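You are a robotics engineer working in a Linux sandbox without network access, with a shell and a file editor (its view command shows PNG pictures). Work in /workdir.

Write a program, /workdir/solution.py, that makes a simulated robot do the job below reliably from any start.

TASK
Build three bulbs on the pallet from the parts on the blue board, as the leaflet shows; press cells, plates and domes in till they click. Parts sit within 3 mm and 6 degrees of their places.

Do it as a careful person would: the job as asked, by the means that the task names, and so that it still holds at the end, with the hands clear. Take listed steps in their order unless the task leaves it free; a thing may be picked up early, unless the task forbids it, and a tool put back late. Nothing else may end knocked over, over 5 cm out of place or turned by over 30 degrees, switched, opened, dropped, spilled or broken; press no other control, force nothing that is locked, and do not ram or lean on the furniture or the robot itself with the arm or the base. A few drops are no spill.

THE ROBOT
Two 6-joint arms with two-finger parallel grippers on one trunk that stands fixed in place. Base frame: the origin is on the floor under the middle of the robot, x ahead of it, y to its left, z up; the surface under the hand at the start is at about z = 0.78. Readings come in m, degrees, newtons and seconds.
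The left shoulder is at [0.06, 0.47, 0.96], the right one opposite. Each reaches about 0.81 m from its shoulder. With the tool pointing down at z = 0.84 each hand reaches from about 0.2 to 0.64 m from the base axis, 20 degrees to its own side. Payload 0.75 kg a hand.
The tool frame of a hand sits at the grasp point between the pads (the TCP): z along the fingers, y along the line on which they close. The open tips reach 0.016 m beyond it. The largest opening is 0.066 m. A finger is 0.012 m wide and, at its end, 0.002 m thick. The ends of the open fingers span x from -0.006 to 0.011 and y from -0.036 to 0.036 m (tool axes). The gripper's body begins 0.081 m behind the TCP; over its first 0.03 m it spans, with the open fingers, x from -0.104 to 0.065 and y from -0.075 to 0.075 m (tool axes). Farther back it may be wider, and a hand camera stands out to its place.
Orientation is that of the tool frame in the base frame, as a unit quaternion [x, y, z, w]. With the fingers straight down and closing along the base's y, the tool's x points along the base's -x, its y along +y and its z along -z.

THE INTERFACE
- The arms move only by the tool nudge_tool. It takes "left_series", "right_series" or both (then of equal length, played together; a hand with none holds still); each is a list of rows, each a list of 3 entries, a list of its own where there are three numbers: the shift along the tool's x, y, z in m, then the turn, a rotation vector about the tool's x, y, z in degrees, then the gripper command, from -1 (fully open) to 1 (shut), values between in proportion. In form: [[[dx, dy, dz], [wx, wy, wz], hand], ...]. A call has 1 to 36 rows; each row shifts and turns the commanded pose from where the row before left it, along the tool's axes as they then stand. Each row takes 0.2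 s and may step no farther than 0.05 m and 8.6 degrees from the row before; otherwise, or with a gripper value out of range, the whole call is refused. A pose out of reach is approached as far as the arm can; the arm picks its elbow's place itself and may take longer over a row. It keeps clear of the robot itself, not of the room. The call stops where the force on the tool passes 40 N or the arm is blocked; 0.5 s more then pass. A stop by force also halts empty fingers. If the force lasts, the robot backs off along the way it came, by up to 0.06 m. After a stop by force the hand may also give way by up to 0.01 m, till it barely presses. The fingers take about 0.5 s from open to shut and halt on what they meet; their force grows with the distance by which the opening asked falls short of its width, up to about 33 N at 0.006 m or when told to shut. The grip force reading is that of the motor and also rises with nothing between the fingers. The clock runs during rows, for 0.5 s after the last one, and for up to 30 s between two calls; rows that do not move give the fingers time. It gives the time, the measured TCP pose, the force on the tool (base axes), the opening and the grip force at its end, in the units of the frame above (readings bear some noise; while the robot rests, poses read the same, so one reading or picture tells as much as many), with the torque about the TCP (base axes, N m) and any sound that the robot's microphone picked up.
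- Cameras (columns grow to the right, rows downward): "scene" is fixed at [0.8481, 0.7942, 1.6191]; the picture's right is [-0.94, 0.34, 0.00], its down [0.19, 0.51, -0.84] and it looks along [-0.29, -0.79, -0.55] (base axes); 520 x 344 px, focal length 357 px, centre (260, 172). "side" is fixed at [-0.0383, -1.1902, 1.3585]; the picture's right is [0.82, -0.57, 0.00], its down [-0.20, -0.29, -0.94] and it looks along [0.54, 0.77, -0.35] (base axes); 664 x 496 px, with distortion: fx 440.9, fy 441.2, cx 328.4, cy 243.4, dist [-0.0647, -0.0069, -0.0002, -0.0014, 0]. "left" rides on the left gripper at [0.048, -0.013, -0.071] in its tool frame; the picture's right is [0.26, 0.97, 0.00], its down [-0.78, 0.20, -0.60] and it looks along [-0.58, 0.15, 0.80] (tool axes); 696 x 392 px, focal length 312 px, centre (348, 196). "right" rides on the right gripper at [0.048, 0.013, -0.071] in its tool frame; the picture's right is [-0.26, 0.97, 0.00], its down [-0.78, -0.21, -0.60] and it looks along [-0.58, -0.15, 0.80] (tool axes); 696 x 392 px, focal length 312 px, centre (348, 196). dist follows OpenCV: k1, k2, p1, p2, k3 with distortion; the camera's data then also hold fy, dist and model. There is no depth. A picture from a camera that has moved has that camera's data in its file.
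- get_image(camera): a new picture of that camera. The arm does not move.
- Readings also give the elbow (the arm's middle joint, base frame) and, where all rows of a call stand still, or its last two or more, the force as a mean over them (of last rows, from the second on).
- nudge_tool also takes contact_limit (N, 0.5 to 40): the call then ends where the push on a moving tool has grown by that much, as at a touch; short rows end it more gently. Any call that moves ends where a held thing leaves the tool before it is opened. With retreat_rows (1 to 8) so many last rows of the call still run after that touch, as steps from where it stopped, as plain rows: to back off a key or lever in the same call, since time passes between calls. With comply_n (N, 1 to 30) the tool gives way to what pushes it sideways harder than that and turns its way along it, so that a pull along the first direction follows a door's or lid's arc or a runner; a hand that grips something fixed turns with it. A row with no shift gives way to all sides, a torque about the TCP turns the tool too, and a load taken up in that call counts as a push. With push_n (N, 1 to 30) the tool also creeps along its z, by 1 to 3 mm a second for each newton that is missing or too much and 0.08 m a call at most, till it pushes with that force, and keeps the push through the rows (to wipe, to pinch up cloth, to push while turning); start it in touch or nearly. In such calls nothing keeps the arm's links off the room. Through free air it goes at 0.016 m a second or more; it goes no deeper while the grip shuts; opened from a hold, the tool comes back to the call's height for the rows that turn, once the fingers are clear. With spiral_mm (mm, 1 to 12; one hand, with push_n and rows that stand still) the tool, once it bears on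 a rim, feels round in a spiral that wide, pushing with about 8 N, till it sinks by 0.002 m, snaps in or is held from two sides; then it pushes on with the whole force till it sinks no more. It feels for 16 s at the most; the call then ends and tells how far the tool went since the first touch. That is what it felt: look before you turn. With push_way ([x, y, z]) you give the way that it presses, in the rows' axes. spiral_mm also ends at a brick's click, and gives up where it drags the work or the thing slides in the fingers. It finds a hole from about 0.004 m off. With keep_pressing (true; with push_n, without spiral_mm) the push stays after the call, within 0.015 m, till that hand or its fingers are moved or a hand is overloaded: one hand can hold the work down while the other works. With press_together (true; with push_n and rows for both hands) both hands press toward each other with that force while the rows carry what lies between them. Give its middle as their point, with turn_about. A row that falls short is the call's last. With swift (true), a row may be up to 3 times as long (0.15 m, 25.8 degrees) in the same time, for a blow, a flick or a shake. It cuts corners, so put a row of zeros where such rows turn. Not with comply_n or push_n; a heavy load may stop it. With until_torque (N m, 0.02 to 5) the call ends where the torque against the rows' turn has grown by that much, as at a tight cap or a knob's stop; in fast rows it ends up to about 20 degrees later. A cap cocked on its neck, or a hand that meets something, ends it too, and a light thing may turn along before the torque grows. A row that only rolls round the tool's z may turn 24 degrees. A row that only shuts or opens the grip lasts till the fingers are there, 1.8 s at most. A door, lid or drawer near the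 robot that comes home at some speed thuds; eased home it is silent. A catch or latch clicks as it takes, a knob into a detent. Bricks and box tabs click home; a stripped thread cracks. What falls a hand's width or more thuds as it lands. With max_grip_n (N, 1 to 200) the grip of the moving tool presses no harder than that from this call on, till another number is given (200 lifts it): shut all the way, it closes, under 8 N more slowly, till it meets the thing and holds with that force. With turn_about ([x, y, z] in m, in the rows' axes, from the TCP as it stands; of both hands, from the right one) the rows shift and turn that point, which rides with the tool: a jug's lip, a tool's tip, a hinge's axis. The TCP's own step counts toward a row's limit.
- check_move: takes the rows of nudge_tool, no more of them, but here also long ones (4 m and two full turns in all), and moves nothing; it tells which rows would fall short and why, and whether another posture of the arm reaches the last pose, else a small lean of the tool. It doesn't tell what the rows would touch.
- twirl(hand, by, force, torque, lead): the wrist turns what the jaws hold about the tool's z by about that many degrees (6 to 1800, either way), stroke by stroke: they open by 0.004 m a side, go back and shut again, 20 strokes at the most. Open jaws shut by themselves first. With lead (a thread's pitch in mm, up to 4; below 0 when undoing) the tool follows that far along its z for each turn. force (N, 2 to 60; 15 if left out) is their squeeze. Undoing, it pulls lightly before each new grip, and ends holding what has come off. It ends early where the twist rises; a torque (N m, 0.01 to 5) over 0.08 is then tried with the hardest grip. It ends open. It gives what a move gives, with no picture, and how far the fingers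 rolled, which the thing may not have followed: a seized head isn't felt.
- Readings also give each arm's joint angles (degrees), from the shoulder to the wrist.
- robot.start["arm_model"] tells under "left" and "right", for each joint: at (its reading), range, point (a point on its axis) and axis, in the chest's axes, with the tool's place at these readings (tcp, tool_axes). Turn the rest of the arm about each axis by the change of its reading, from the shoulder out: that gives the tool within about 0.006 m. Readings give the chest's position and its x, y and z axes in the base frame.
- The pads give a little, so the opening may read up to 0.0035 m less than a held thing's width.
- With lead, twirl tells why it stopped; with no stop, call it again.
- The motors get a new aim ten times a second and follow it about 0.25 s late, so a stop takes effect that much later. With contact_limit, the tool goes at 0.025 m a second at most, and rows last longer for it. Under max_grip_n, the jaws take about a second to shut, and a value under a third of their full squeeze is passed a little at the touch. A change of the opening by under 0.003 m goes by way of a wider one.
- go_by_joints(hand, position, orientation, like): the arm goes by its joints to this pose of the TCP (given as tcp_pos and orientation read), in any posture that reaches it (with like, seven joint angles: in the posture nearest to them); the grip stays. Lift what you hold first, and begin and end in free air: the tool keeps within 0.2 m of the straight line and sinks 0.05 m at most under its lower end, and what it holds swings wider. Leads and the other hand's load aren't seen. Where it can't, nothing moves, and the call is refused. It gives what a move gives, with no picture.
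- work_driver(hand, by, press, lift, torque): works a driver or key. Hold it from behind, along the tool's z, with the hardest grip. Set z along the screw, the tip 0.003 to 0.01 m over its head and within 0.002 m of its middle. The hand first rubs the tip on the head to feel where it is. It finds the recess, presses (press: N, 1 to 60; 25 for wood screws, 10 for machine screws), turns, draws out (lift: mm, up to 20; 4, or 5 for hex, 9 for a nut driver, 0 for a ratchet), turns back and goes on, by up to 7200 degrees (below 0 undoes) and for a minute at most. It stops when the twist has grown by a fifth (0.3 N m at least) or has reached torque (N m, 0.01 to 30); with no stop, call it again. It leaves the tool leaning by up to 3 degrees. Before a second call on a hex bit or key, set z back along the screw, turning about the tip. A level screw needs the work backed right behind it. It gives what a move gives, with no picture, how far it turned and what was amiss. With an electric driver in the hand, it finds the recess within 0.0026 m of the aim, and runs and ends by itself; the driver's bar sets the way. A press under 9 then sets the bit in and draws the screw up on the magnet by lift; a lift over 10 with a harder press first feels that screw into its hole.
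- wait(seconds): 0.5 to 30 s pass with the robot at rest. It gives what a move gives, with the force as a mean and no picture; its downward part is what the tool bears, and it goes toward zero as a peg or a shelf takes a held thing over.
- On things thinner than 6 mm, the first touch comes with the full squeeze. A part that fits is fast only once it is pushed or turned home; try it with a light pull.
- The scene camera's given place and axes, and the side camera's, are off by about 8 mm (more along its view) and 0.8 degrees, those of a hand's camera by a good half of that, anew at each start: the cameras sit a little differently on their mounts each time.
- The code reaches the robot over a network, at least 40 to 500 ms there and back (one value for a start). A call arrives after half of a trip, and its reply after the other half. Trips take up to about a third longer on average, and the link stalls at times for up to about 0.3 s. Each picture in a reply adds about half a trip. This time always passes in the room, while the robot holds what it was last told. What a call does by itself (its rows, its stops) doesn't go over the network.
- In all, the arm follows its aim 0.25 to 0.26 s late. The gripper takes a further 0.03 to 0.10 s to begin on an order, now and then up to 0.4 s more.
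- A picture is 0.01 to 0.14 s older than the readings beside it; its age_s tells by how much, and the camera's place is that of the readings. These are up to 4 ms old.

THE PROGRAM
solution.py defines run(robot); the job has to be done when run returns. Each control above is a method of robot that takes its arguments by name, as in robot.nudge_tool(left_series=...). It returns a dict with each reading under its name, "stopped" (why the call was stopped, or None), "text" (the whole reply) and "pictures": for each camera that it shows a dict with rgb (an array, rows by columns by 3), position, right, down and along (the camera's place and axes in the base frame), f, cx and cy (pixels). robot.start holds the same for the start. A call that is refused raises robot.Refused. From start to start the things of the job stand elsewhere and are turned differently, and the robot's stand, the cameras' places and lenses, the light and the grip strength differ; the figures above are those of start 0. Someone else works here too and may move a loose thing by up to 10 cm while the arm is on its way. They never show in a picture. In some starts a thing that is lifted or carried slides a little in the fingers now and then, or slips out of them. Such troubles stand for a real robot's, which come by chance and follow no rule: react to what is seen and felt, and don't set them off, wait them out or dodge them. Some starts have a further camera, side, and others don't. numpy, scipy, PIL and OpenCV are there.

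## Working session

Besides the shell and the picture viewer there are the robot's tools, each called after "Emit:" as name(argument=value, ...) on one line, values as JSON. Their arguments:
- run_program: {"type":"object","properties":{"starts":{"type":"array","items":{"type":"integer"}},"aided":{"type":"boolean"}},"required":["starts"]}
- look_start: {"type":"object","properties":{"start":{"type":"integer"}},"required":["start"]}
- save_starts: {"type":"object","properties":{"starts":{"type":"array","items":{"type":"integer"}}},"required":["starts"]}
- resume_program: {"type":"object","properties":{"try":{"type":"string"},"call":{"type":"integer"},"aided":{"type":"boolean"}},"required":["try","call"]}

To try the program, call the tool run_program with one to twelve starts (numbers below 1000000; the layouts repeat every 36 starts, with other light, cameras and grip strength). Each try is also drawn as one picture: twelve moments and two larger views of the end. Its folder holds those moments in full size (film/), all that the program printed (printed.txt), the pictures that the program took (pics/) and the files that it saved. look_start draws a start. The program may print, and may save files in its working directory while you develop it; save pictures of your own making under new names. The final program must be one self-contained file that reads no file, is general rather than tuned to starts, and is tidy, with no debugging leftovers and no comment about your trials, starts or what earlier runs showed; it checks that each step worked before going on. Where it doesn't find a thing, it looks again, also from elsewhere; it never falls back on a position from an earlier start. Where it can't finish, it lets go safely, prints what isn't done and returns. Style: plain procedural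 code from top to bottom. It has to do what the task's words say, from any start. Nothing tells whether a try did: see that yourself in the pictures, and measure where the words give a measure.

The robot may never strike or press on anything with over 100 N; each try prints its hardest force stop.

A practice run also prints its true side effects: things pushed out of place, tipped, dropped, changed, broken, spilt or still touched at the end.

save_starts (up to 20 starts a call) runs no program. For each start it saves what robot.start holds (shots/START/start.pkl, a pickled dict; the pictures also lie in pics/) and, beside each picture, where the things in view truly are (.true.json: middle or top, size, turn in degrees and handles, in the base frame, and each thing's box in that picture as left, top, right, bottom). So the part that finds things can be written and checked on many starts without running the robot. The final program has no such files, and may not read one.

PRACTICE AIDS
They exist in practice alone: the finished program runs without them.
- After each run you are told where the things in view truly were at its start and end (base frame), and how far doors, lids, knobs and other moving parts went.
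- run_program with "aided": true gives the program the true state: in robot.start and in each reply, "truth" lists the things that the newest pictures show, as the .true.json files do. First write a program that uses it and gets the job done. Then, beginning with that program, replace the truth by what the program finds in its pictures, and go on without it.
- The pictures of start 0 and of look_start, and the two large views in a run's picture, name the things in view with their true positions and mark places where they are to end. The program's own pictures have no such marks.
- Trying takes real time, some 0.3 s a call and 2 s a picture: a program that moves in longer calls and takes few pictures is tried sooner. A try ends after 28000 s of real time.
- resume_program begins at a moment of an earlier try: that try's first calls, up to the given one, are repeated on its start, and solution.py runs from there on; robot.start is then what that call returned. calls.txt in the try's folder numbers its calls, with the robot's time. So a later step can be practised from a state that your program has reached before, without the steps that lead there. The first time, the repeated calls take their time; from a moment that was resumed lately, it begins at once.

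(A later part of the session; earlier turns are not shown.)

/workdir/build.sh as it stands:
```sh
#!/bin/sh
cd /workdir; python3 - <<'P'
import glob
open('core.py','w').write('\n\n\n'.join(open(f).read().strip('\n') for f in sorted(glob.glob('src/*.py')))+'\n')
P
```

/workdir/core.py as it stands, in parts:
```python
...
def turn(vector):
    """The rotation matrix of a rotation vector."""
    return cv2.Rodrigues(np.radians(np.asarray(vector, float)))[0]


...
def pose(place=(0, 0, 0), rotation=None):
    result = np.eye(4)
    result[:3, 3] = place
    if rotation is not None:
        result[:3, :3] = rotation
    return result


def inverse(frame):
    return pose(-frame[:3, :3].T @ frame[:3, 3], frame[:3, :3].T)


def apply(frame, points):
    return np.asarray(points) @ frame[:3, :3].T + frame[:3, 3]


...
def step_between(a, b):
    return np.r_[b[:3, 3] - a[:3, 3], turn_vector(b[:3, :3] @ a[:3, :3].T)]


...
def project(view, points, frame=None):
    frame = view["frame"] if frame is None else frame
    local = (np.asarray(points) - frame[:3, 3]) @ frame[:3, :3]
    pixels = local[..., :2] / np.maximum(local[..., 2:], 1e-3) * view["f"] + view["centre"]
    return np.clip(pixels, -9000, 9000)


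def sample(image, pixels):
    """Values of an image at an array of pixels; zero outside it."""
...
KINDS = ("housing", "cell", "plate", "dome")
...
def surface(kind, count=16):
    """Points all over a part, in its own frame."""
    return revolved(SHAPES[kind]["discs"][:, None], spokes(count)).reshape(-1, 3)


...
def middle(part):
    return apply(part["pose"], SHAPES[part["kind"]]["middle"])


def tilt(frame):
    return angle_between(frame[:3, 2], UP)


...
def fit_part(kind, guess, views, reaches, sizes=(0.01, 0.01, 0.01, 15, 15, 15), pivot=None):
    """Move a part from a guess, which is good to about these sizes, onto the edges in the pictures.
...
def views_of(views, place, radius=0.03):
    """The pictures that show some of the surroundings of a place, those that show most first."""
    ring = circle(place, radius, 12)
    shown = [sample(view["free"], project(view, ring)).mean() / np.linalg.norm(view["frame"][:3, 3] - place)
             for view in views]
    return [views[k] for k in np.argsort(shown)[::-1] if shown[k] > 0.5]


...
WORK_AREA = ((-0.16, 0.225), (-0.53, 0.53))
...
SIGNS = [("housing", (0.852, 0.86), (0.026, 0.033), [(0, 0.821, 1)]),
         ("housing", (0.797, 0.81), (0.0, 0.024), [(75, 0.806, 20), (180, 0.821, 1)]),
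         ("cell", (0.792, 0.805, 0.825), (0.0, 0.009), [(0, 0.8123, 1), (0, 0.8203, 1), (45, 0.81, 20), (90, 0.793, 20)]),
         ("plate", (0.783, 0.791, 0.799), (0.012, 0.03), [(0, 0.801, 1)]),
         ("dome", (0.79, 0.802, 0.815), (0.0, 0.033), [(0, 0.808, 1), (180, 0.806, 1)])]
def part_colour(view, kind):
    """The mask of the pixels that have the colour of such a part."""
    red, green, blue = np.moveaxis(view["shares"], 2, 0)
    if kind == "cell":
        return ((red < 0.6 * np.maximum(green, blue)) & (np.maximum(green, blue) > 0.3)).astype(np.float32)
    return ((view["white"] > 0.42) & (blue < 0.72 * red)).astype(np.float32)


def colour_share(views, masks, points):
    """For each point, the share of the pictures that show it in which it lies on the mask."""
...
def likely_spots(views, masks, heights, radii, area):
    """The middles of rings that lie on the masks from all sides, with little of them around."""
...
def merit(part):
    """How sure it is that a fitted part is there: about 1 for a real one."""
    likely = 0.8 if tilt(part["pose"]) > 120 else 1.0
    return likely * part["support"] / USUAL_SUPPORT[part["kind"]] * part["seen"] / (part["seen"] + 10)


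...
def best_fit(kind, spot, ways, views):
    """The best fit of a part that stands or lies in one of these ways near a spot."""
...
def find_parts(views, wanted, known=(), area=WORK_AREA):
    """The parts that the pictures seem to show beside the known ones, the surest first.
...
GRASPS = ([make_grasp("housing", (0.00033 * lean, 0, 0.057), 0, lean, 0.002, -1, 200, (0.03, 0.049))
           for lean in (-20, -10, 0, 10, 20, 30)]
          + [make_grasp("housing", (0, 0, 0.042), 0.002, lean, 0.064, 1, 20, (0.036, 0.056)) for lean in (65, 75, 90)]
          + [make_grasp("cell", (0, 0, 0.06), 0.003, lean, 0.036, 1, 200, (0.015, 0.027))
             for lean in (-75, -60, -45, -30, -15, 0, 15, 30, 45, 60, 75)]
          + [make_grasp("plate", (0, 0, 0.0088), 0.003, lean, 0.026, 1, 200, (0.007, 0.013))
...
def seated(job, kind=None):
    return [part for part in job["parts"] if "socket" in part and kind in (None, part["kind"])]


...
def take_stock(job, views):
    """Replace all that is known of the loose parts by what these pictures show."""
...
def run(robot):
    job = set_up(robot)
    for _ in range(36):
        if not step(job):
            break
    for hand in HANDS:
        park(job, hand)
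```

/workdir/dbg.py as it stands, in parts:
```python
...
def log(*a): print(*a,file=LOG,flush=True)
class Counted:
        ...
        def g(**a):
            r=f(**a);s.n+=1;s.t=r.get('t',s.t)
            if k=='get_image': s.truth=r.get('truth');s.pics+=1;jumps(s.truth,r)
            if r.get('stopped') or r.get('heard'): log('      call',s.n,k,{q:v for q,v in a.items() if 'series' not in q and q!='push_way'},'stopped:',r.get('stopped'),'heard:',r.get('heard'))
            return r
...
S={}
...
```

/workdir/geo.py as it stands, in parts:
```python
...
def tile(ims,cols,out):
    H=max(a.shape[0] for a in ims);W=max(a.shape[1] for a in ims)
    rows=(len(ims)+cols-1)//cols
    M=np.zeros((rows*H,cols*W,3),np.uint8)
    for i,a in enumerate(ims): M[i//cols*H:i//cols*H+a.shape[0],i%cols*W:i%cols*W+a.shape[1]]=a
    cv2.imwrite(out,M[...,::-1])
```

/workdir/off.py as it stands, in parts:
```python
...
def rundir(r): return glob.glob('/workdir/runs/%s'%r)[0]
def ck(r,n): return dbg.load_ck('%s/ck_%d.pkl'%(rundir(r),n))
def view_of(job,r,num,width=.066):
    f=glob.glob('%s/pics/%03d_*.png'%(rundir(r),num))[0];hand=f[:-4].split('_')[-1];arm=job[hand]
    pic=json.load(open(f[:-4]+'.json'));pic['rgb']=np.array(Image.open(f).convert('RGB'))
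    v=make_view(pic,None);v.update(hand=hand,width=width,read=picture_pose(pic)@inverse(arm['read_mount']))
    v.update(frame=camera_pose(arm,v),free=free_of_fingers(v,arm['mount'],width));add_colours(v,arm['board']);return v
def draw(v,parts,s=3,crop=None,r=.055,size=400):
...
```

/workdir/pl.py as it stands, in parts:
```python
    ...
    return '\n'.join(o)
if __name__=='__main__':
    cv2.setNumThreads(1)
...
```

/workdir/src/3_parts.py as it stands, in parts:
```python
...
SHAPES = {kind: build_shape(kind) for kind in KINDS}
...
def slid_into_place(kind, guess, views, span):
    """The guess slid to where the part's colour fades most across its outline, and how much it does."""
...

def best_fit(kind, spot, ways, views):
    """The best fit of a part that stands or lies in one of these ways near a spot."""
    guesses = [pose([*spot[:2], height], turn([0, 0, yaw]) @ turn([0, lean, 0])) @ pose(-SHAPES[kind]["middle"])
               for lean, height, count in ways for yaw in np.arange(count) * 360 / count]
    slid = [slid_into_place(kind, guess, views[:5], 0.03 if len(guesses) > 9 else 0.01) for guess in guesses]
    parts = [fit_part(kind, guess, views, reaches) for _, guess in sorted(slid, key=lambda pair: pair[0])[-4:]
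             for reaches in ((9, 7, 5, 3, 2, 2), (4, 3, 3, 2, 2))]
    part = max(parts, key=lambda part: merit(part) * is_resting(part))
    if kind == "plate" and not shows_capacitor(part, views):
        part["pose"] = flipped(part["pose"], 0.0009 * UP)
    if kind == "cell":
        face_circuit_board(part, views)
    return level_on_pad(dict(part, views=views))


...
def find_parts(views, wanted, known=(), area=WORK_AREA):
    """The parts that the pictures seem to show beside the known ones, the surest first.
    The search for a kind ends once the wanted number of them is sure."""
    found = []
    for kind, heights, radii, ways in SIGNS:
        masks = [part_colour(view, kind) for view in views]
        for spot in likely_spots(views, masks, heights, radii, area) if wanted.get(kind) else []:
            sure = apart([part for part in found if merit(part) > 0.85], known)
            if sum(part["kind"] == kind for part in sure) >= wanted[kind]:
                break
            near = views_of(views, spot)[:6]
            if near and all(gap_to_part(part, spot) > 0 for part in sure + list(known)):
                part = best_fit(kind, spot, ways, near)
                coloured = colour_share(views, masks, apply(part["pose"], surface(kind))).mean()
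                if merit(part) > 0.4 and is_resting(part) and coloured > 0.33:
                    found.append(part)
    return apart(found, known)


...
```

View /workdir/runs/031_start98/film.png

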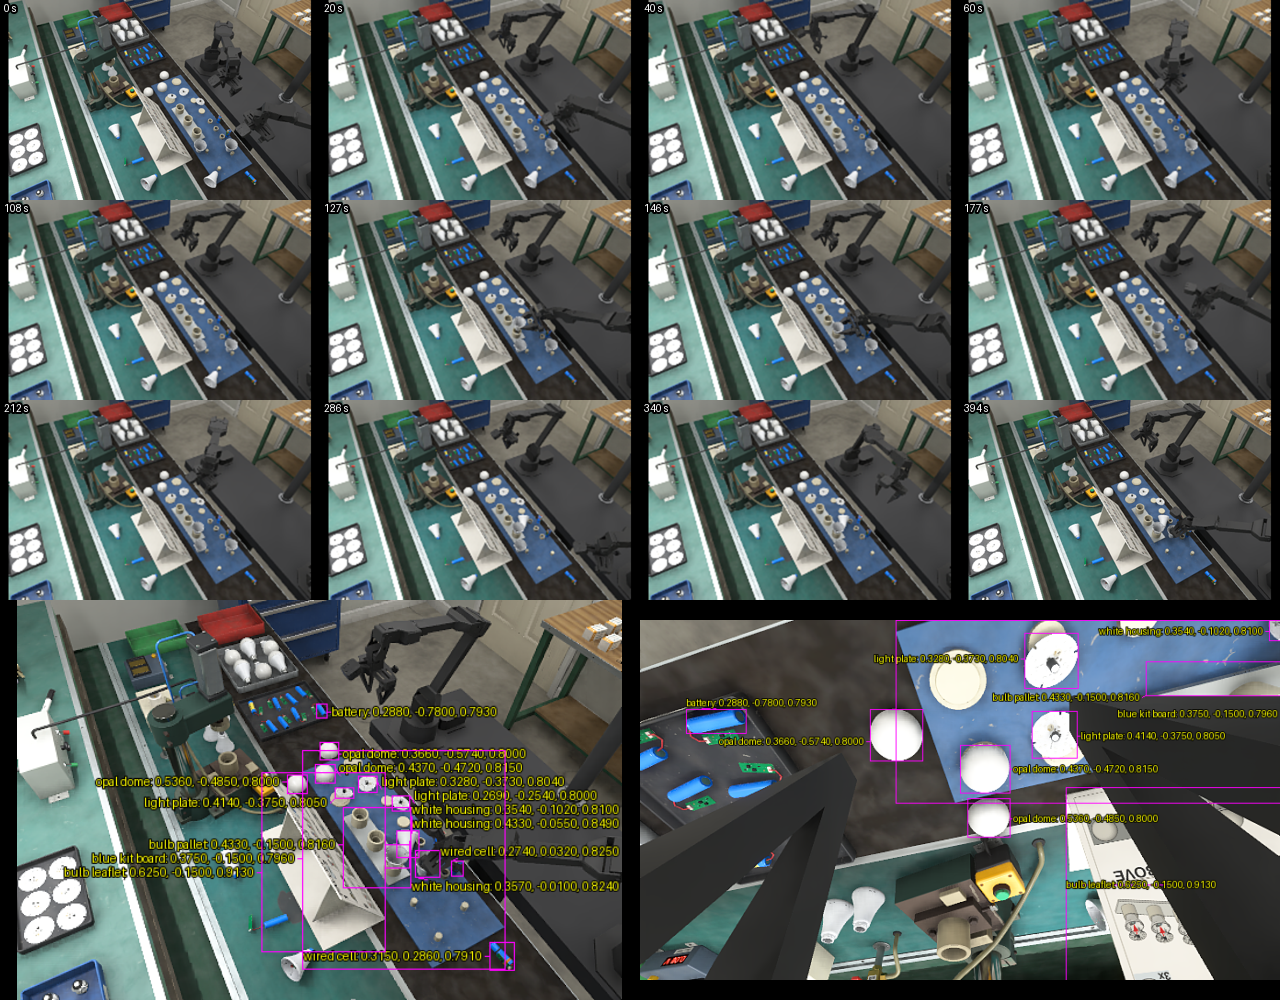

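```bash
cd /workdir; export X="look pic|trace|settle|grip |stock|refit|picked"; ./lg 031_start99 0 140; echo; grep -hE "PLAN.*housing|grip|spiral|PUT housing" runs/031_start{75,79,84,86,103}/log.txt | grep -A3 "housing w" | grep -vE "^--" | cut -c1-100 | paste - - - - | sed -E 's/from \[[^]]*\]//; s/ +/ /g' | cut -c1-200
```

```text
board [ 475.0 -150.0    0.0]
  calibrate True [ 0.2 -0.0  0.1 -0.8  0.3  1.7]
  calibrate True [ 0.3 -0.1 -0.2 -1.0  0.9  2.9]
STEP call 42 t 68 cpu 14
  PLAN right cell w36 lean 75 cost 15.9 from [125.1  45.8 786.1] t40 to [-100.0  140.0  788.0] wrist [569.6 -16.5  41.7  38.9] [527.9 -76.4  83.2 124.9]
    hold pic 21 merit 1.05 seen 64 open 17.0 moved [-0.2  0.6 -1.9  0.1 -1.9 -0.3] err [-0.4 -0.0  1.7] tilt 40.9/44 foot 815
    hold pic 22 merit 1.04 seen 64 open 17.0 moved [-0.0 -0.0  0.3 -0.0  0.0  0.0] err [ 0.9 -0.7  0.5] tilt 1.1/4 foot 807
  PUT cell attempt 0 True
      NEW wired cell [-102.0  141.0  825.0] tilt 0 yaw 157.0
STEP call 65 t 117 cpu 19
  PLAN left housing w64 lean 65 cost 7.7 from [ -8.5 388.4 793.2] t73 to 0 wrist [ 432.5  -16.7   54.2 -133.5] [555.2  80.2  39.7 -99.6]
    hold pic 25 merit 1.05 seen 78 open 43.3 moved [-7.2  0.4 -1.1 -0.2  1.4  0.4] err [ 0.3 -1.0  0.6] tilt 74.5/74 foot 792
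    hold pic 26 merit 0.13 seen 75 open 43.2 moved [0.0 0.0 0.0 0.0 0.0 0.0] err [-0.6 -0.2 -1.4] tilt 0.2/1 foot 860
    spiral went [  3.0   2.0 -12.1] z 813.3 F [-4.5, 5.1, 4.9]
  PUT housing attempt 0 True
      NEW white housing [ 63.0  95.0 856.0] tilt 18 yaw -44.0
STEP call 88 t 181 cpu 22
  SURVEY
STEP call 125 t 246 cpu 72
  PLAN left housing w64 lean 65 cost 12.1 from [100.9 194.1 788.7] t0 to 0 wrist [ 501.1  105.5   31.7 -123.7] [555.0  80.3  39.7 -99.7]
STEP call 128 t 287 cpu 78
  SURVEY

 PLAN left housing w2 lean 20 cost 0.5 t0 to 0 wrist [413.8 -1.3 35.2 	 grip 41.3	 call 60 nudge_tool {'push_n': 3, 'spiral_mm': 4} stopped: stopped in row 8 (left hand): it san	 spiral went [ 1.9 0.7
 PLAN left housing w2 lean 30 cost 2.7 t0 to 1 wrist [285.3 -46.3 37.7 9	 grip 38.3	 call 83 nudge_tool {'push_n': 3, 'spiral_mm': 4} stopped: stopped in row 8 (left hand): it san	 spiral went [ 3.6 -
 PLAN left housing w2 lean 10 cost 5.4 t0 to [-100.0 10.0 788.0] wrist 	 grip 42.9	 PUT housing attempt 0 True	 PLAN right housing w2 lean 0 cost 0.0 from [-98.3 10.5 788.6] t0 to 2 wrist [494.3 -0.5 
 grip 41.6	 spiral went [ -2.4 1.0 -11.5] z 814.5 F [9.3, 9.0, 2.9]	 PUT housing attempt 0 True	 PLAN left housing w2 lean 30 cost 5.7 t0 to 0 wrist [525.1 3.0 37.6 -
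 grip 38.6	 call 64 nudge_tool {'push_n': 3, 'spiral_mm': 4} stopped: stopped in row 8 (left hand): it san	 spiral went [ 1.9 0.1 -11.1] z 813.9 F [-0.1, -1.3, 3.8]	 PLAN left housing w2 lean 10 cost 
 grip 42.2	 PUT housing attempt 0 True	 PLAN right housing w2 lean 30 cost 1.2 t2 to 1 wrist [512.3 -0.5 36.3 	 grip 38.4
 call 109 nudge_tool {'push_n': 3, 'spiral_mm': 4} stopped: stopped in row 8 (right hand): it s	 spiral went [ 1.4 -1.6 -13.8] z 814.1 F [1.7, 1.6, 1.7]	 PLAN left housing w2 lean 20 cost 7.4 t0 to [-
 PUT housing attempt 0 True	 PLAN right housing w2 lean 20 cost 0.5 t1 to 2 wrist [493.9 3.0 44.	 grip 39.6	 spiral went [ 2.5 0.5 -10.2] z 814.5 F [-0.7, -1.0, 7.2]
 PUT housing attempt 0 True	 PLAN right housing w64 lean 65 cost 11.3 t2 to 2 wrist [ 514.6 69.6 7	 grip 16.8	 grip 16.8
 grip 16.8	 PLAN left housing w2 lean 30 cost 2.7 t0 to 0 wrist [498.6 0.0 33.2 -	 grip 36.4	 call 66 nudge_tool {'push_n': 3, 'spiral_mm': 4} stopped: stopped in row 8 (left hand): it san
 spiral went [ 4.0 1.1 -13.2] z 815.8 F [0.4, -2.6, 5.3]	 PLAN left housing w2 lean 20 cost 5.9 t0 to [-20.0 140.0 788.0] wrist [43	 grip 40.3	 PUT housing attempt 0 True
 PLAN left housing w64 lean 65 cost 16.5 t73 to [-100.0 300.0 788.0] wri	 grip 49.7	 PUT housing attempt 0 True	 PLAN right housing w2 lean 30 cost 3.9 from [-98.8 300.5 788.4] t1 to 1 wrist [566.5 2.
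 grip 38.2	 call 128 nudge_tool {'push_n': 3, 'spiral_mm': 4} stopped: stopped in row 8 (right hand): it s	 spiral went [-3.4 0.9 -9.6] z 816.8 F [-0.4, 0.2, 5.6]	 PLAN right housing w2 lean 10 cost 0
 grip 39.5	 spiral went [ -0.4 -1.0 -12.6] z 815.0 F [3.4, 5.9, 7.4]	 PUT housing attempt 0 True	 PLAN right housing w2 lean 30 cost 3.2 t0 to 0 wrist [559.9 -0.4 45.0 
 grip 38.2	 call 56 nudge_tool {'push_n': 3, 'spiral_mm': 4} stopped: stopped in row 8 (right hand): it sa	 spiral went [ 1.0 -1.6 -13.2] z 814.0 F [1.4, 1.1, 5.1]	 PLAN right housing w2 lean 30 cost 
 grip 39.0	 call 75 nudge_tool {'push_n': 3, 'spiral_mm': 4} stopped: stopped in row 8 (right hand): it sa	 spiral went [ -0.7 0.5 -12.4] z 814.5 F [0.0, -0.7, 6.2]	 PLAN left housing w2 lean 10 cost 
 grip 40.6	 PUT housing attempt 0 True	 PLAN right housing w2 lean 30 cost 1.4 t0 to 2 wrist [519.2 5.0 37.2 	 grip 38.6
 call 122 nudge_tool {'push_n': 3, 'spiral_mm': 4} stopped: stopped in row 8 (right hand): it s	 spiral went [ -0.8 -1.5 -11.7] z 815.3 F [0.1, -0.3, 4.4]	 PLAN left housing w2 lean 30 cost 5.7 t0 to 
 call 62 nudge_tool {'push_n': 3, 'spiral_mm': 4} stopped: stopped in row 8 (left hand): it san	 spiral went [-1.6 -3.2 -9.7] z 815.8 F [-2.0, 3.3, 0.6]	 PLAN right housing w2 lean 30 cost 3.0 t0 to 1
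 spiral went [-2.8 -0.3 -7.6] z 817.9 F [4.3, 3.7, 3.2]	 PUT housing attempt 0 False	 PLAN left housing w2 lean -20 cost 10.8 t73 to [-100.0 240.0 788.0] wri	 grip 41.9
 PUT housing attempt 0 True	 PLAN right housing w2 lean 30 cost 1.8 t4 to 2 wrist [536.1 4.8 41.3 	 grip 37.0	 call 158 nudge_tool {'push_n': 3, 'spiral_mm': 4} stopped: stopped in row 8 (right hand):
 spiral went [ 2.4 -0.9 -11.0] z 815.4 F [-0.7, 1.2, 1.4]			
```

```bash
cd /workdir; cat >> off.py <<'E'
def pic(job,r,k,width=.066):
    """k-th picture (1-based) of a run"""
    f=sorted(glob.glob('%s/pics/*.png'%rundir(r)),key=lambda f:int(os.path.basename(f).split('_')[0]))
    f=[g for g in f if int(os.path.basename(g).split('_')[0])>0]
    return view_of(job,r,int(os.path.basename(f[k-1]).split('_')[0]),width)
E
cat > t1.py <<'E'
from off import *
ims=[]
for r,n,k,lean,w in (('031_start78',42,21,30,.039),('031_start78',42,22,30,.0394),('031_start98',105,44,30,.0435),('031_start80',97,33,30,.0386),('031_start80',60,24,10,.0413),('031_start78',84,30,-20,.0436)):
    job=ck(r,n);v=pic(job,r,k,w);g=[g for g in GRASPS if g['kind']=='housing' and g['lean']==lean][0]
    v['frame']=job[v['hand']]['mount']
    p=max([fit_part('housing',inverse(g['tool']),[v],R,(.003,.001,.003,6,6,6),g['spot']) for R in ((24,16,10,6,4,2,2),(12,8,5,3,2,2))],key=merit)
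    print(merit(p),step_between(inverse(g['tool']),p['pose'])*[1000,1000,1000,1,1,1])
    ims.append(cv2.resize(draw(v,[p],s=2)[:560,250:1150],None,fx=.72,fy=.72,interpolation=cv2.INTER_AREA))
geo.tile(ims,2,'/workdir/v/m.png')
E
OMP_NUM_THREADS=1 python3 t1.py
```

```text
0.7575546822832732 [-0.7 -1.1  1.8 -0.4  0.4 -1.8]
0.39421173148176314 [ 0.9 -0.8 -0.0  0.2  0.9 -0.8]
0.724629384166349 [-0.2  2.2  2.5  4.0 -0.3  6.4]
0.5291912030360593 [-2.1 -0.3  1.7  0.3 -1.9 -0.1]
0.8299571218203348 [-0.3  0.8  0.3 -0.4 -0.1  0.5]
0.6265553991216792 [-1.7 -1.0  4.0  1.4 -0.5 -0.2]
```

View /workdir/v/m.png

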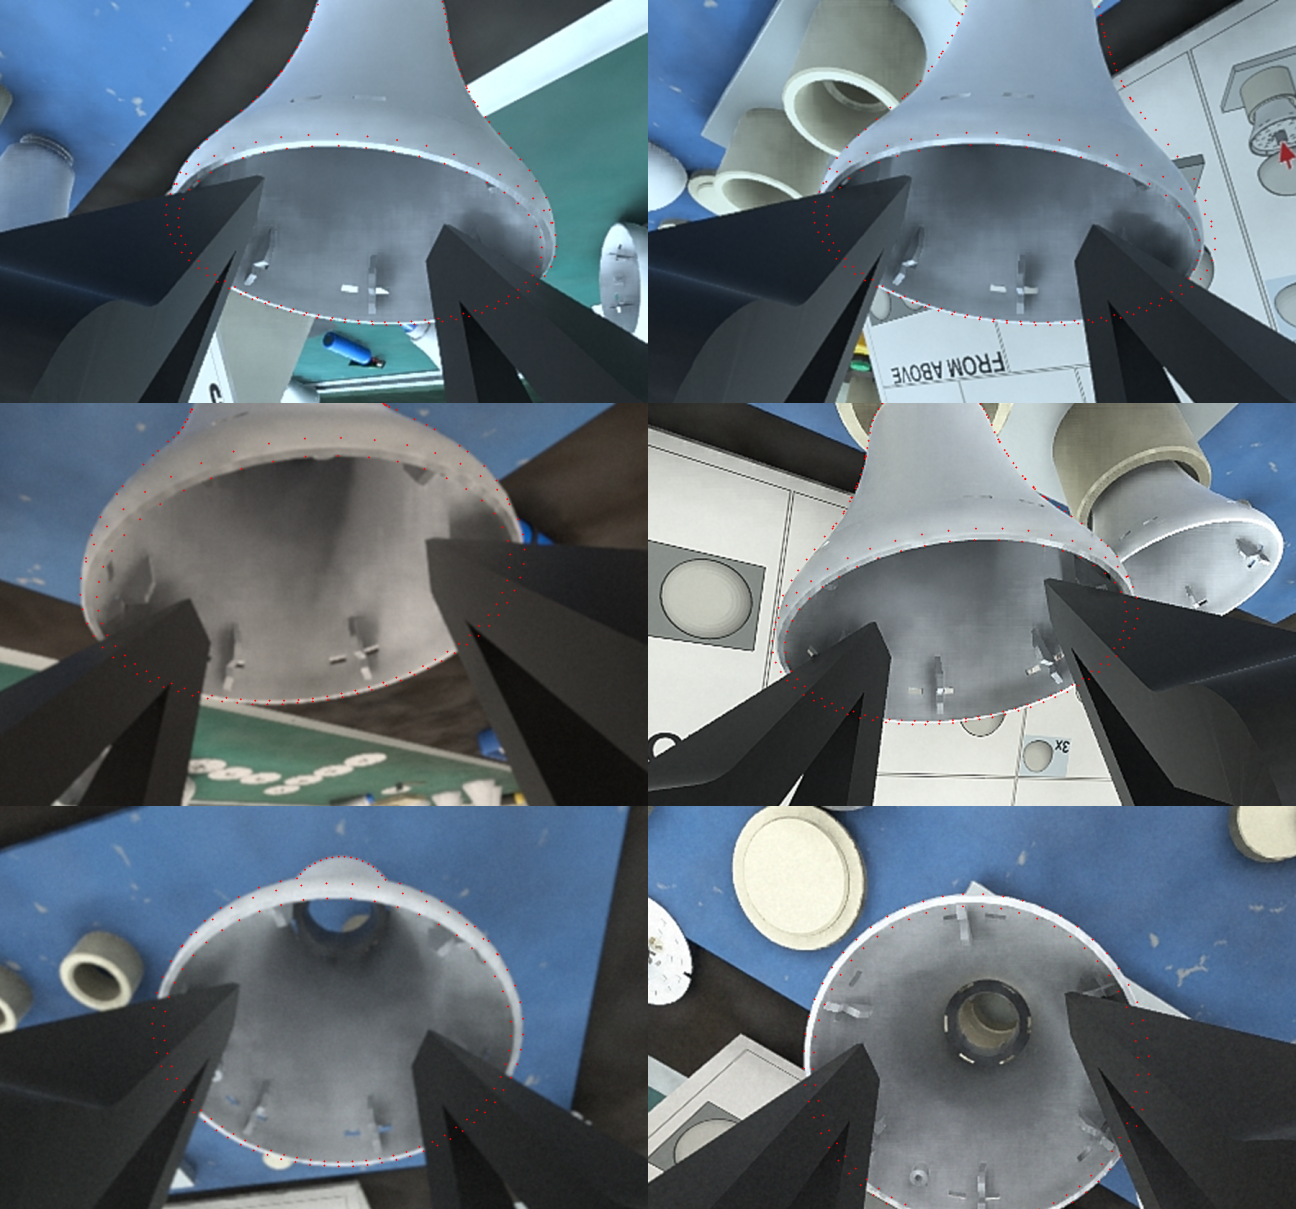

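```bash
cd /workdir; export X="look pic|grip |stock|picked|^STEP" W=170; grep -n "PRESS cell False" runs/031*/log.txt; n=$(grep -n "PRESS cell False" runs/031_start79/log.txt | head -1 | cut -d: -f1); sed -n "$((n-17)),$((n+9))p" runs/031_start79/log.txt | grep -vE "look pic" | cut -c1-170; echo ======; n=$(grep -n "PRESS cell False" runs/031_start86/log.txt | head -1 | cut -d: -f1); sed -n "$((n-26)),$((n+4))p" runs/031_start86/log.txt | grep -vE "look pic" | cut -c1-170; echo =====; tail -22 runs/031_start103/log.txt | grep -vE "look pic" | cut -c1-200;  grep -h MISSED runs/031*/log.txt
```

```text
runs/031_start79/log.txt:146:  PRESS cell False
runs/031_start86/log.txt:148:  PRESS cell False
    refit cell True merit 1.10 moved [ 0.1  0.0 -0.1 -0.1 -0.1  0.0] foot [-41.9 178.0 788.2] err [-0.9 -0.0  0.2] tilt 0.1/0 foot 788
    trace 18.5,26.1,-34.4 9.4,8.2,-11.8 2.9,2.2,-2.7 0.7,-0.3,-1.1 -1.6,0.7,-1.6 -0.5,1.1,-0.5
    settle True 5 calls miss [ 0.3  1.2 -0.5 -0.6  0.2 -1.1] z 846.6
    grip 16.8
    hold pic 58 merit 0.99 seen 64 open 16.8 moved [-0.9  0.0  0.8 -0.6 -0.6  0.6] err [-0.4  0.5  0.2] tilt 1.3/2 foot 825
  picked True
    hold pic 59 merit 0.97 seen 65 open 16.8 moved [ 0.3 -0.1 -0.2 -0.1  0.2  0.1] err [-0.1  0.7 -0.2] tilt 0.1/0 foot 906
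    trace -0.3,4.1,-79.8 -1.7,-0.7,-20.0 0.6,-2.7,-7.2 -0.1,-0.8,-2.3 0.2,-0.9,0.5
    settle True 4 calls miss [-0.4 -0.8  0.5 -0.0 -0.4 -0.0] z 825.5
  PUT cell attempt 0 True
STEP call 210 t 498 cpu 100
    trace -4.2,-11.9,-15.9 2.0,0.0,0.0 0.9,-0.2,-0.3
    settle True 2 calls miss [ 0.7  0.5 -0.3  1.4 -0.3  1.0] z 885.0
    bear 2 miss [ 1.2  0.2 -0.8] F [ 6.1  0.1 -1.5]
    bear 3 miss [3.2 0.2 4.7] F [ 1.2 -0.6  2.9]
  PRESS cell False
STEP call 217 t 517 cpu 147
  SURVEY
======
    bear 2 miss [ 1.0 -0.3 -1.8] F [4.1 1.0 0.5]
      call 169 nudge_tool {} stopped: None heard: snap
    bear 3 miss [ 0.8 -0.1 -0.2] F [ 0.3 -0.4  4.6]
  PRESS cell True
STEP call 170 t 363 cpu 34
  PLAN right cell w36 lean 0 cost 0.2 from [-47.3  89.0 788.6] t1 to 2 wrist [523.2   0.3  71.1  35.1] [515.2   0.0  72.5   6.2]
    refit cell True merit 1.00 moved [ 0.0  0.2 -0.6  0.2 -0.3 -0.0] foot [-47.3  89.2 788.0] err [-1.0  0.2  0.0] tilt 0.4/0 foot 788
    trace -2.1,0.4,-46.7 -3.4,3.2,-18.7 -1.9,2.5,-6.4 -1.5,2.0,-1.4 0.2,-0.0,0.5
    settle True 4 calls miss [ 0.2  0.1  0.5  0.7 -0.8  0.1] z 844.5
    grip 16.8
    hold pic 43 merit 0.82 seen 62 open 16.8 moved [ 0.1  0.3  0.1  0.6 -0.3  0.0] err [-1.9  0.3 -0.2] tilt 1.0/1 foot 827
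  picked True
    hold pic 44 merit 0.76 seen 64 open 16.8 moved [0.8 0.1 0.2 0.0 0.8 0.0] err [-1.0  0.4 -0.3] tilt 1.0/1 foot 908
    trace 0.6,-2.6,-81.7 -4.0,1.1,-17.7 -0.3,1.3,-3.7 -1.6,-0.6,-1.9
    settle True 3 calls miss [-1.3 -1.1 -1.9 -0.0 -1.1  0.1] z 827.9
  PUT cell attempt 0 True
STEP call 186 t 393 cpu 38
    trace -0.4,1.5,-22.6 -0.5,0.4,-10.6 -0.5,0.5,-1.7
    settle True 2 calls miss [-0.6  0.3 -1.7  0.0 -0.0 -0.1] z 883.7
    bear 2 miss [ 1.0  0.0 -2.6] F [ 2.4 -0.4  1.6]
    bear 3 miss [ 0.1 -0.6  0.2] F [ 3.4 -0.3  3.0]
    bear 5 miss [-0.8 -0.3  3.6] F [4.4 0.1 3.4]
    bear 8 miss [-0.2 -0.3  9.2] F [ 6.2 -0.1  4.2]
  PRESS cell False
STEP call 194 t 406 cpu 38
  SURVEY
      NEW wired cell [ 51.0 -97.0 853.0] tilt 15 yaw 13.0
=====
stock p [ -70 -225] t1 m1.01 | p [ -70 -130] t1 m1.00 | p [-30 -38] t11 m1.00 | d [  53 -405] t7 m1.07 | d [ 152 -335] t5 m1.07 | d [  62 -210] t0 m0.92
STEP call 310 t 668 cpu 150
  SURVEY
stock c [-131  236] t0 m1.08 | p [-30 -38] t11 m1.02 | p [ -70 -225] t1 m1.00 | p [ -70 -130] t1 m1.00 | d [  53 -405] t7 m1.08 | d [ 153 -335] t5 m1.06 | d [  62 -210] t0 m0.89
  MISSED wired cell [-40.0  48.0 825.0]
```

```bash
cd /workdir
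grep -l MISSED runs/031*/log.txt; cat >> off.py <<'E'
def pics(job,r,a,b): return [pic(job,r,k) for k in range(a,b+1)]
def crops(V,c,parts=(),r=.05,size=200):
    out=[]
    for v in V:
        u=project(v,c)
        if 0<u[0]<696 and 0<u[1]<392 and sample(v['free'],u[None])[0]: out.append(draw(v,parts,2,c,r,size))
    return out
E
cat > t1.py <<'E'
from off import *
import time
ims=[]
for r,n,c in (('031_start103',None,[-.133,.236,.812]),('031_start75',None,[-.04,.048,.82])):
    n=min(int(f.split('_')[-1][:-4]) for f in glob.glob(rundir(r)+'/ck_*'))
    job=ck(r,n);V=pics(job,r,1,19);c=np.array(c);V=[v for v in V]
    print([(p['kind'],middle(p)[:2]*1000,round(merit(p),2)) for p in job['parts'] if p['kind']=='cell'])
    ims+=crops(V,c)[:12];ims+=[ims[0]*0]*(-len(ims)%6)
    masks=[part_colour(v,'cell') for v in V]
    print([(s*1000) for s in likely_spots(V,masks,*SIGNS[2][1:3],WORK_AREA)])
    print(colour_share(V,masks,np.array([[*c[:2],z] for z in (.792,.805,.825)]))*100)
    p=best_fit('cell',c,SIGNS[2][3],views_of(V,c)[:6]);print(merit(p),middle(p)*1000,tilt(p['pose']),colour_share(V,masks,apply(p['pose'],surface('cell'))).mean())
geo.tile(ims,6,'/workdir/v/m.png')
E
OMP_NUM_THREADS=1 python3 t1.py
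```

```text
runs/031_start75/log.txt
[('cell', array([-132.0,   -3.1]), 1.06), ('cell', array([-131.8,  237.0]), 0.98), ('cell', array([-132.7, -144.9]), 0.9)]
[array([-133.0,   -5.0,  805.0]), array([-133.0, -137.0,  792.0]), array([-130.0,  235.0,  792.0])]
[73.5 39.8 19.6]
1.0370643039261107 [-131.7  237.0  813.0] 0.454423082178447 0.41232947845381535
[('cell', array([ 146.8, -153.5]), 1.19), ('cell', array([-102.6,  191.0]), 1.03)]
[array([-40.0,  49.0, 792.0]), array([-103.0,  190.0,  792.0]), array([ 131.0, -152.0,  792.0])]
[76.6 50.0 15.2]
0.5182345691838665 [-39.6  47.7 799.6] 85.5870108165328 0.2010072769117747
```

View /workdir/v/m.png

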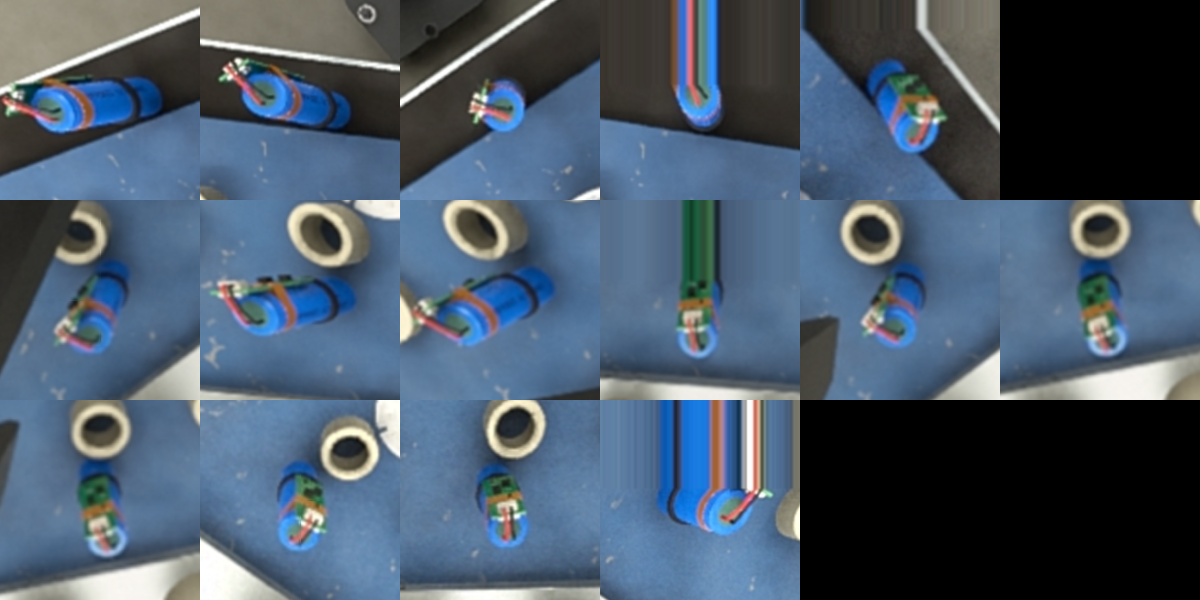

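```bash
cd /workdir; export X="look pic|grip |picked|trace|settle|bear|hold" W=150; ./lg 031_start103 60 310 | sed -E 's/wrist.*//' | grep -v "^STEP"; cat > t1.py <<'E'
from off import *
import time
r='031_start75';n=min(int(f.split('_')[-1][:-4]) for f in glob.glob(rundir(r)+'/ck_*'))
job=ck(r,n);V=pics(job,r,1,19);c=np.array([-.04,.048,.82])
for m in (6,8,12):
    p=fit_part('cell',pose([-.04,.048,.788]),views_of(V,c)[:m],(4,3,3,2,2));print(m,merit(p),p['seen'],middle(p)*1000,tilt(p['pose']))
import cProfile,pstats
cProfile.run("find_parts(V,dict.fromkeys(KINDS,3))",'/tmp/p');pstats.Stats('/tmp/p').sort_stats('cumtime').print_stats(16)
E
OMP_NUM_THREADS=1 python3 t1.py | grep -vE "^$" | cut -c1-140
```

```text
  PLAN right housing w2 lean 30 cost 3.0 from [-48.8 244.9 788.1] t0 to 1 
    refit housing True merit 1.04 moved [ 0.2  0.3 -0.6  0.2 -0.1 -0.0] foot [-48.7 245.2 787.4] err [ 0.3  0.0 -0.6] tilt 0.2/0 foot 788
    spiral went [-2.8 -0.3 -7.6] z 817.9 F [4.3, 3.7, 3.2]
  PUT housing attempt 0 False
  SURVEY
stock h [-50 421] t73 m0.98 | c [-132   -3] t0 m1.06 | c [-133 -145] t0 m0.87 | p [ -70 -225] t1 m1.03 | p [-30 -38] t11 m1.01 | p [ -70 -130] t1 m1.0
  PLAN left housing w2 lean -20 cost 10.8 from [-50.7 386.5 793.3] t73 to [-100.0  240.0  788.0] 
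    refit housing True merit 0.90 moved [-0.2 -0.2  0.1 -0.7  0.2 -0.5] foot [-50.9 386.3 793.3] err [ 0.6 -0.3  1.6] tilt 73.4/73 foot 750
  PUT housing attempt 0 True
      NEW white housing [-98.0 241.0 825.0] tilt 5 yaw 67.0
    refit housing True merit 1.01 moved [ 0.6  1.4  0.7  0.5  3.8 -0.0] foot [-99.4 241.4 788.7] err [ 1.0  0.1 -0.4] tilt 3.9/5 foot 786
  PLAN right housing w2 lean 30 cost 1.8 from [-99.4 241.4 788.7] t4 to 2 
    refit housing True merit 1.02 moved [-0.7  0.6  0.8  0.5  0.7 -0.0] foot [-100.2  242.0  789.5] err [0.7 0.4 0.3] tilt 4.6/5 foot 786
    spiral went [  2.4  -0.9 -11.0] z 815.4 F [-0.7, 1.2, 1.4]
  PUT housing attempt 0 True
    refit housing True merit 0.77 moved [ 0.7 -0.4  1.2  0.1 -0.0  0.0] foot [ 58.7 -95.4 814.2] err [ 0.7 -0.4  1.2] tilt 0.1/0 foot 813
  PLAN right cell w36 lean 15 cost 0.8 from [-131.8   -2.6  780.4] t0 to 1 
    refit cell True merit 0.93 moved [-0.1 -0.7 -0.1 -0.3  0.2 -0.0] foot [-131.9   -3.3  780.2] err [-0.9  0.9  0.2] tilt 0.2/0 foot 780
  PUT cell attempt 0 False
  PUT cell attempt 1 True
      call 191 nudge_tool {} stopped: None heard: snap
  PRESS cell True
  PLAN right cell w36 lean 0 cost 0.2 from [-132.8 -145.3  779.5] t0 to 2 
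    refit cell True merit 0.92 moved [-0.0  0.1  0.3 -0.7 -0.2 -0.0] foot [-132.8 -145.2  779.8] err [ 0.1 -0.9 -0.2] tilt 0.5/0 foot 780
  PUT cell attempt 0 True
      call 215 nudge_tool {} stopped: None heard: snap
  PRESS cell True
  SURVEY
stock c [-132  237] t0 m1.06 | p [ -70 -225] t1 m1.01 | p [-30 -38] t11 m1.00 | p [ -70 -130] t1 m0.99 | d [  53 -405] t7 m1.06 | d [ 153 -336] t5 m1.
  PLAN right cell w36 lean 30 cost 1.4 from [-132.0  237.1  780.4] t0 to 0 
    refit cell True merit 0.82 moved [-1.0 -0.8  4.5  2.5 -3.9 -0.0] foot [-133.0  236.2  784.9] err [-2.3 -1.4  4.8] tilt 4.4/0 foot 780
  SURVEY
stock p [ -70 -225] t1 m1.01 | p [ -70 -130] t1 m1.00 | p [-30 -38] t11 m1.00 | d [  53 -405] t7 m1.07 | d [ 152 -335] t5 m1.07 | d [  62 -210] t0 m0.
  SURVEY
stock c [-131  236] t0 m1.08 | p [-30 -38] t11 m1.02 | p [ -70 -225] t1 m1.00 | p [ -70 -130] t1 m1.00 | d [  53 -405] t7 m1.08 | d [ 153 -335] t5 m1.
6 0.7673308357281831 557 [-38.7  48.1 820.8] 0.27555345078526383
8 0.8362475433243155 749 [-38.8  48.2 821.1] 0.21657164525509726
12 0.8363856138835258 858 [-38.9  48.2 821.1] 0.1797301315465256
Wed Dec 23 15:42:40 2026    /tmp/p
         1687925 function calls in 3.625 seconds
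   Ordered by: cumulative time
   List reduced from 220 to 16 due to restriction <16>
   ncalls  tottime  percall  cumtime  percall filename:lineno(function)
        1    0.000    0.000    3.625    3.625 {built-in method builtins.exec}
        1    0.001    0.001    3.625    3.625 <string>:1(<module>)
        1    0.001    0.001    3.624    3.624 /workdir/core.py:961(find_parts)
       15    0.002    0.000    2.853    0.190 /workdir/core.py:938(best_fit)
       56    0.016    0.000    1.715    0.031 /workdir/core.py:814(fit_part)
     1804    0.078    0.000    1.626    0.001 /workdir/core.py:798(edge_evidence)
     2514    0.025    0.000    1.538    0.001 /workdir/core.py:791(seen_outline)
     2514    0.255    0.000    1.372    0.001 /workdir/core.py:714(outline)
      142    0.232    0.002    1.095    0.008 /workdir/core.py:904(slid_into_place)
    11193    0.058    0.000    0.646    0.000 /workdir/core.py:381(sample)
        5    0.002    0.000    0.596    0.119 /workdir/core.py:872(likely_spots)
       28    0.025    0.001    0.570    0.020 /workdir/core.py:862(colour_share)
     4645    0.428    0.000    0.475    0.000 /workdir/core.py:374(project)
     5028    0.326    0.000    0.361    0.000 /workdir/core.py:740(covered)
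    11193    0.344    0.000    0.344    0.000 {remap}
```

```bash
cd /workdir; cat > bench.py <<'E'
"""detection benchmark over the surveys of whole runs: python3 bench.py 031"""
from off import *
import time,re
from multiprocessing import Pool
def cases(prefix):
    out=[]
    for d in sorted(glob.glob('/workdir/runs/%s_*'%prefix)):
        if not os.path.exists(d+'/log.txt'): continue
        L=open(d+'/log.txt').read().split('\n');r=os.path.basename(d);idx=None;pend=None;first=True
        for l in L:
            if 'SURVEY' in l: idx=[]
            m=re.search(r'look pic (\d+)',l)
            if m and idx is not None: idx.append(int(m[1]))
            if l.startswith('stock'): pend=idx if not first else 'first';idx=None;first=False
            m=re.match(r'STEP call (\d+)',l)
            if m and pend: out.append((r,int(m[1]),pend));pend=None
    return out
def load(case):
    r,n,idx=case;job=ck(r,n)
    if idx=='first':
        F=sorted(glob.glob(rundir(r)+'/pics/*.png'),key=lambda f:int(os.path.basename(f).split('_')[0]));F=[f for f in F if int(os.path.basename(f).split('_')[0])>0]
        k=(n-2)//2 ;hands=[f[:-4].split('_')[-1] for f in F];nl=hands.index('right')
        m=re.search(r'look pic (\d+)',open(rundir(r)+'/log.txt').read());k=int(m[1])-1
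        idx=[i for i in range(1,k) if i!=nl]
    return job,[pic(job,r,i) for i in idx]
def one(case):
    job,V=load(case);t=time.process_time();old=[p for p in job['parts'] if 'socket' not in p]
    job['parts']=seated(job);dbg.S['first']=1;take_stock(job,V);new=[p for p in job['parts'] if 'socket' not in p]
    f=lambda A,B:' '.join('%s%s t%.0f m%.2f'%(p['kind'][0],(middle(p)[:2]*1000).round().astype(int),tilt(p['pose']),merit(p)) for p in A if not any(q['kind']==p['kind'] and np.linalg.norm(middle(p)-middle(q))<.004 for q in B))
    return '%s/%d views %d parts %d %.0fs minmerit %.2f'%(case[0],case[1],len(V),len(job['parts']),time.process_time()-t,min(map(merit,new),default=9))+(' LOST '+f(old,new) if f(old,new) else '')+(' GAINED '+f(new,old) if f(new,old) else '')
if __name__=='__main__':
    cv2.setNumThreads(1)
    C=[c for p in sys.argv[1:] for c in cases(p)]
    for o in Pool(2).imap(one,C): print(o)
E
python3 - <<'E'
s=open('/workdir/src/3_parts.py').read()
a=s.index('def best_fit');b=s.index('    part = max(parts, key=lambda part: merit(part) * is_resting')
s=s[:a]+'''def best_fit(kind, spot, ways, views):
    """The best fit of a part that stands or lies in one of these ways near a spot."""
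    guesses = []
    for lean, height, count in ways:
        frames = [pose([*spot[:2], height], turn([0, 0, yaw]) @ turn([0, lean, 0])) @ pose(-SHAPES[kind]["middle"])
                  for yaw in np.arange(count) * 360 / count]
        slid = [slid_into_place(kind, frame, views[:5], 0.03 if count > 1 else 0.01) for frame in frames]
        guesses += [guess for _, guess in sorted(slid, key=lambda pair: pair[0])[-2:]]
    parts = [fit_part(kind, guess, views, reaches) for guess in guesses for reaches in ((9, 7, 5, 3, 2, 2), (4, 3, 2, 2))]
'''+s[b:]
s=s.replace("near = views_of(views, spot)[:6]","near = views_of(views, spot)[:8]").replace("for spot in likely_spots(views, masks, heights, radii, area) if wanted.get(kind) else []:","for spot in likely_spots(views, masks, heights, radii, area)[:12] if wanted.get(kind) else []:")
open('/workdir/src/3_parts.py','w').write(s)
E
./build.sh; time OMP_NUM_THREADS=1 python3 bench.py 031
```

```text
031_start101/40 views 16 parts 12 9s minmerit 0.68
031_start103/44 views 18 parts 12 7s minmerit 0.93
031_start103/125 views 18 parts 11 7s minmerit 0.87
031_start103/256 views 18 parts 12 2s minmerit 0.87
031_start103/310 views 18 parts 11 3s minmerit 0.90
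031_start73/44 views 18 parts 12 10s minmerit 0.75
031_start73/119 views 18 parts 11 10s minmerit 0.75
031_start75/44 views 18 parts 12 4s minmerit 0.91 GAINED c[-39  48] t0 m0.91
031_start75/264 views 19 parts 12 2s minmerit 0.86
031_start78/42 views 17 parts 12 6s minmerit 0.83
031_start78/146 views 18 parts 11 10s minmerit 0.80 LOST h[-154 -337] t76 m0.74
031_start78/186 views 18 parts 12 8s minmerit 0.85
031_start79/40 views 16 parts 12 6s minmerit 0.91
031_start79/191 views 17 parts 12 3s minmerit 0.88
031_start79/253 views 16 parts 11 4s minmerit 0.93
031_start79/341 views 17 parts 11 1s minmerit 0.93
031_start79/377 views 16 parts 11 1s minmerit 0.94
031_start80/40 views 16 parts 12 4s minmerit 0.91
031_start80/158 views 16 parts 12 10s minmerit 0.73
031_start80/217 views 16 parts 12 10s minmerit 0.71
031_start80/253 views 16 parts 12 9s minmerit 0.75
031_start84/44 views 18 parts 12 11s minmerit 0.77
031_start86/42 views 17 parts 12 5s minmerit 0.72
031_start86/232 views 17 parts 11 1s minmerit 0.86
031_start86/270 views 17 parts 11 2s minmerit 0.68
031_start96/44 views 18 parts 12 4s minmerit 0.96
031_start98/44 views 18 parts 12 8s minmerit 0.85
031_start98/105 views 18 parts 12 4s minmerit 0.78
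031_start98/156 views 18 parts 11 9s minmerit 0.86
031_start99/42 views 17 parts 12 11s minmerit 0.93
031_start99/125 views 17 parts 11 11s minmerit 0.83 LOST h[ 57 -52] t67 m0.45
031_start99/165 views 17 parts 11 10s minmerit 0.93 LOST h[ 181 -193] t56 m0.52
real	1m49.706s
user	3m31.759s
sys	0m1.338s
```

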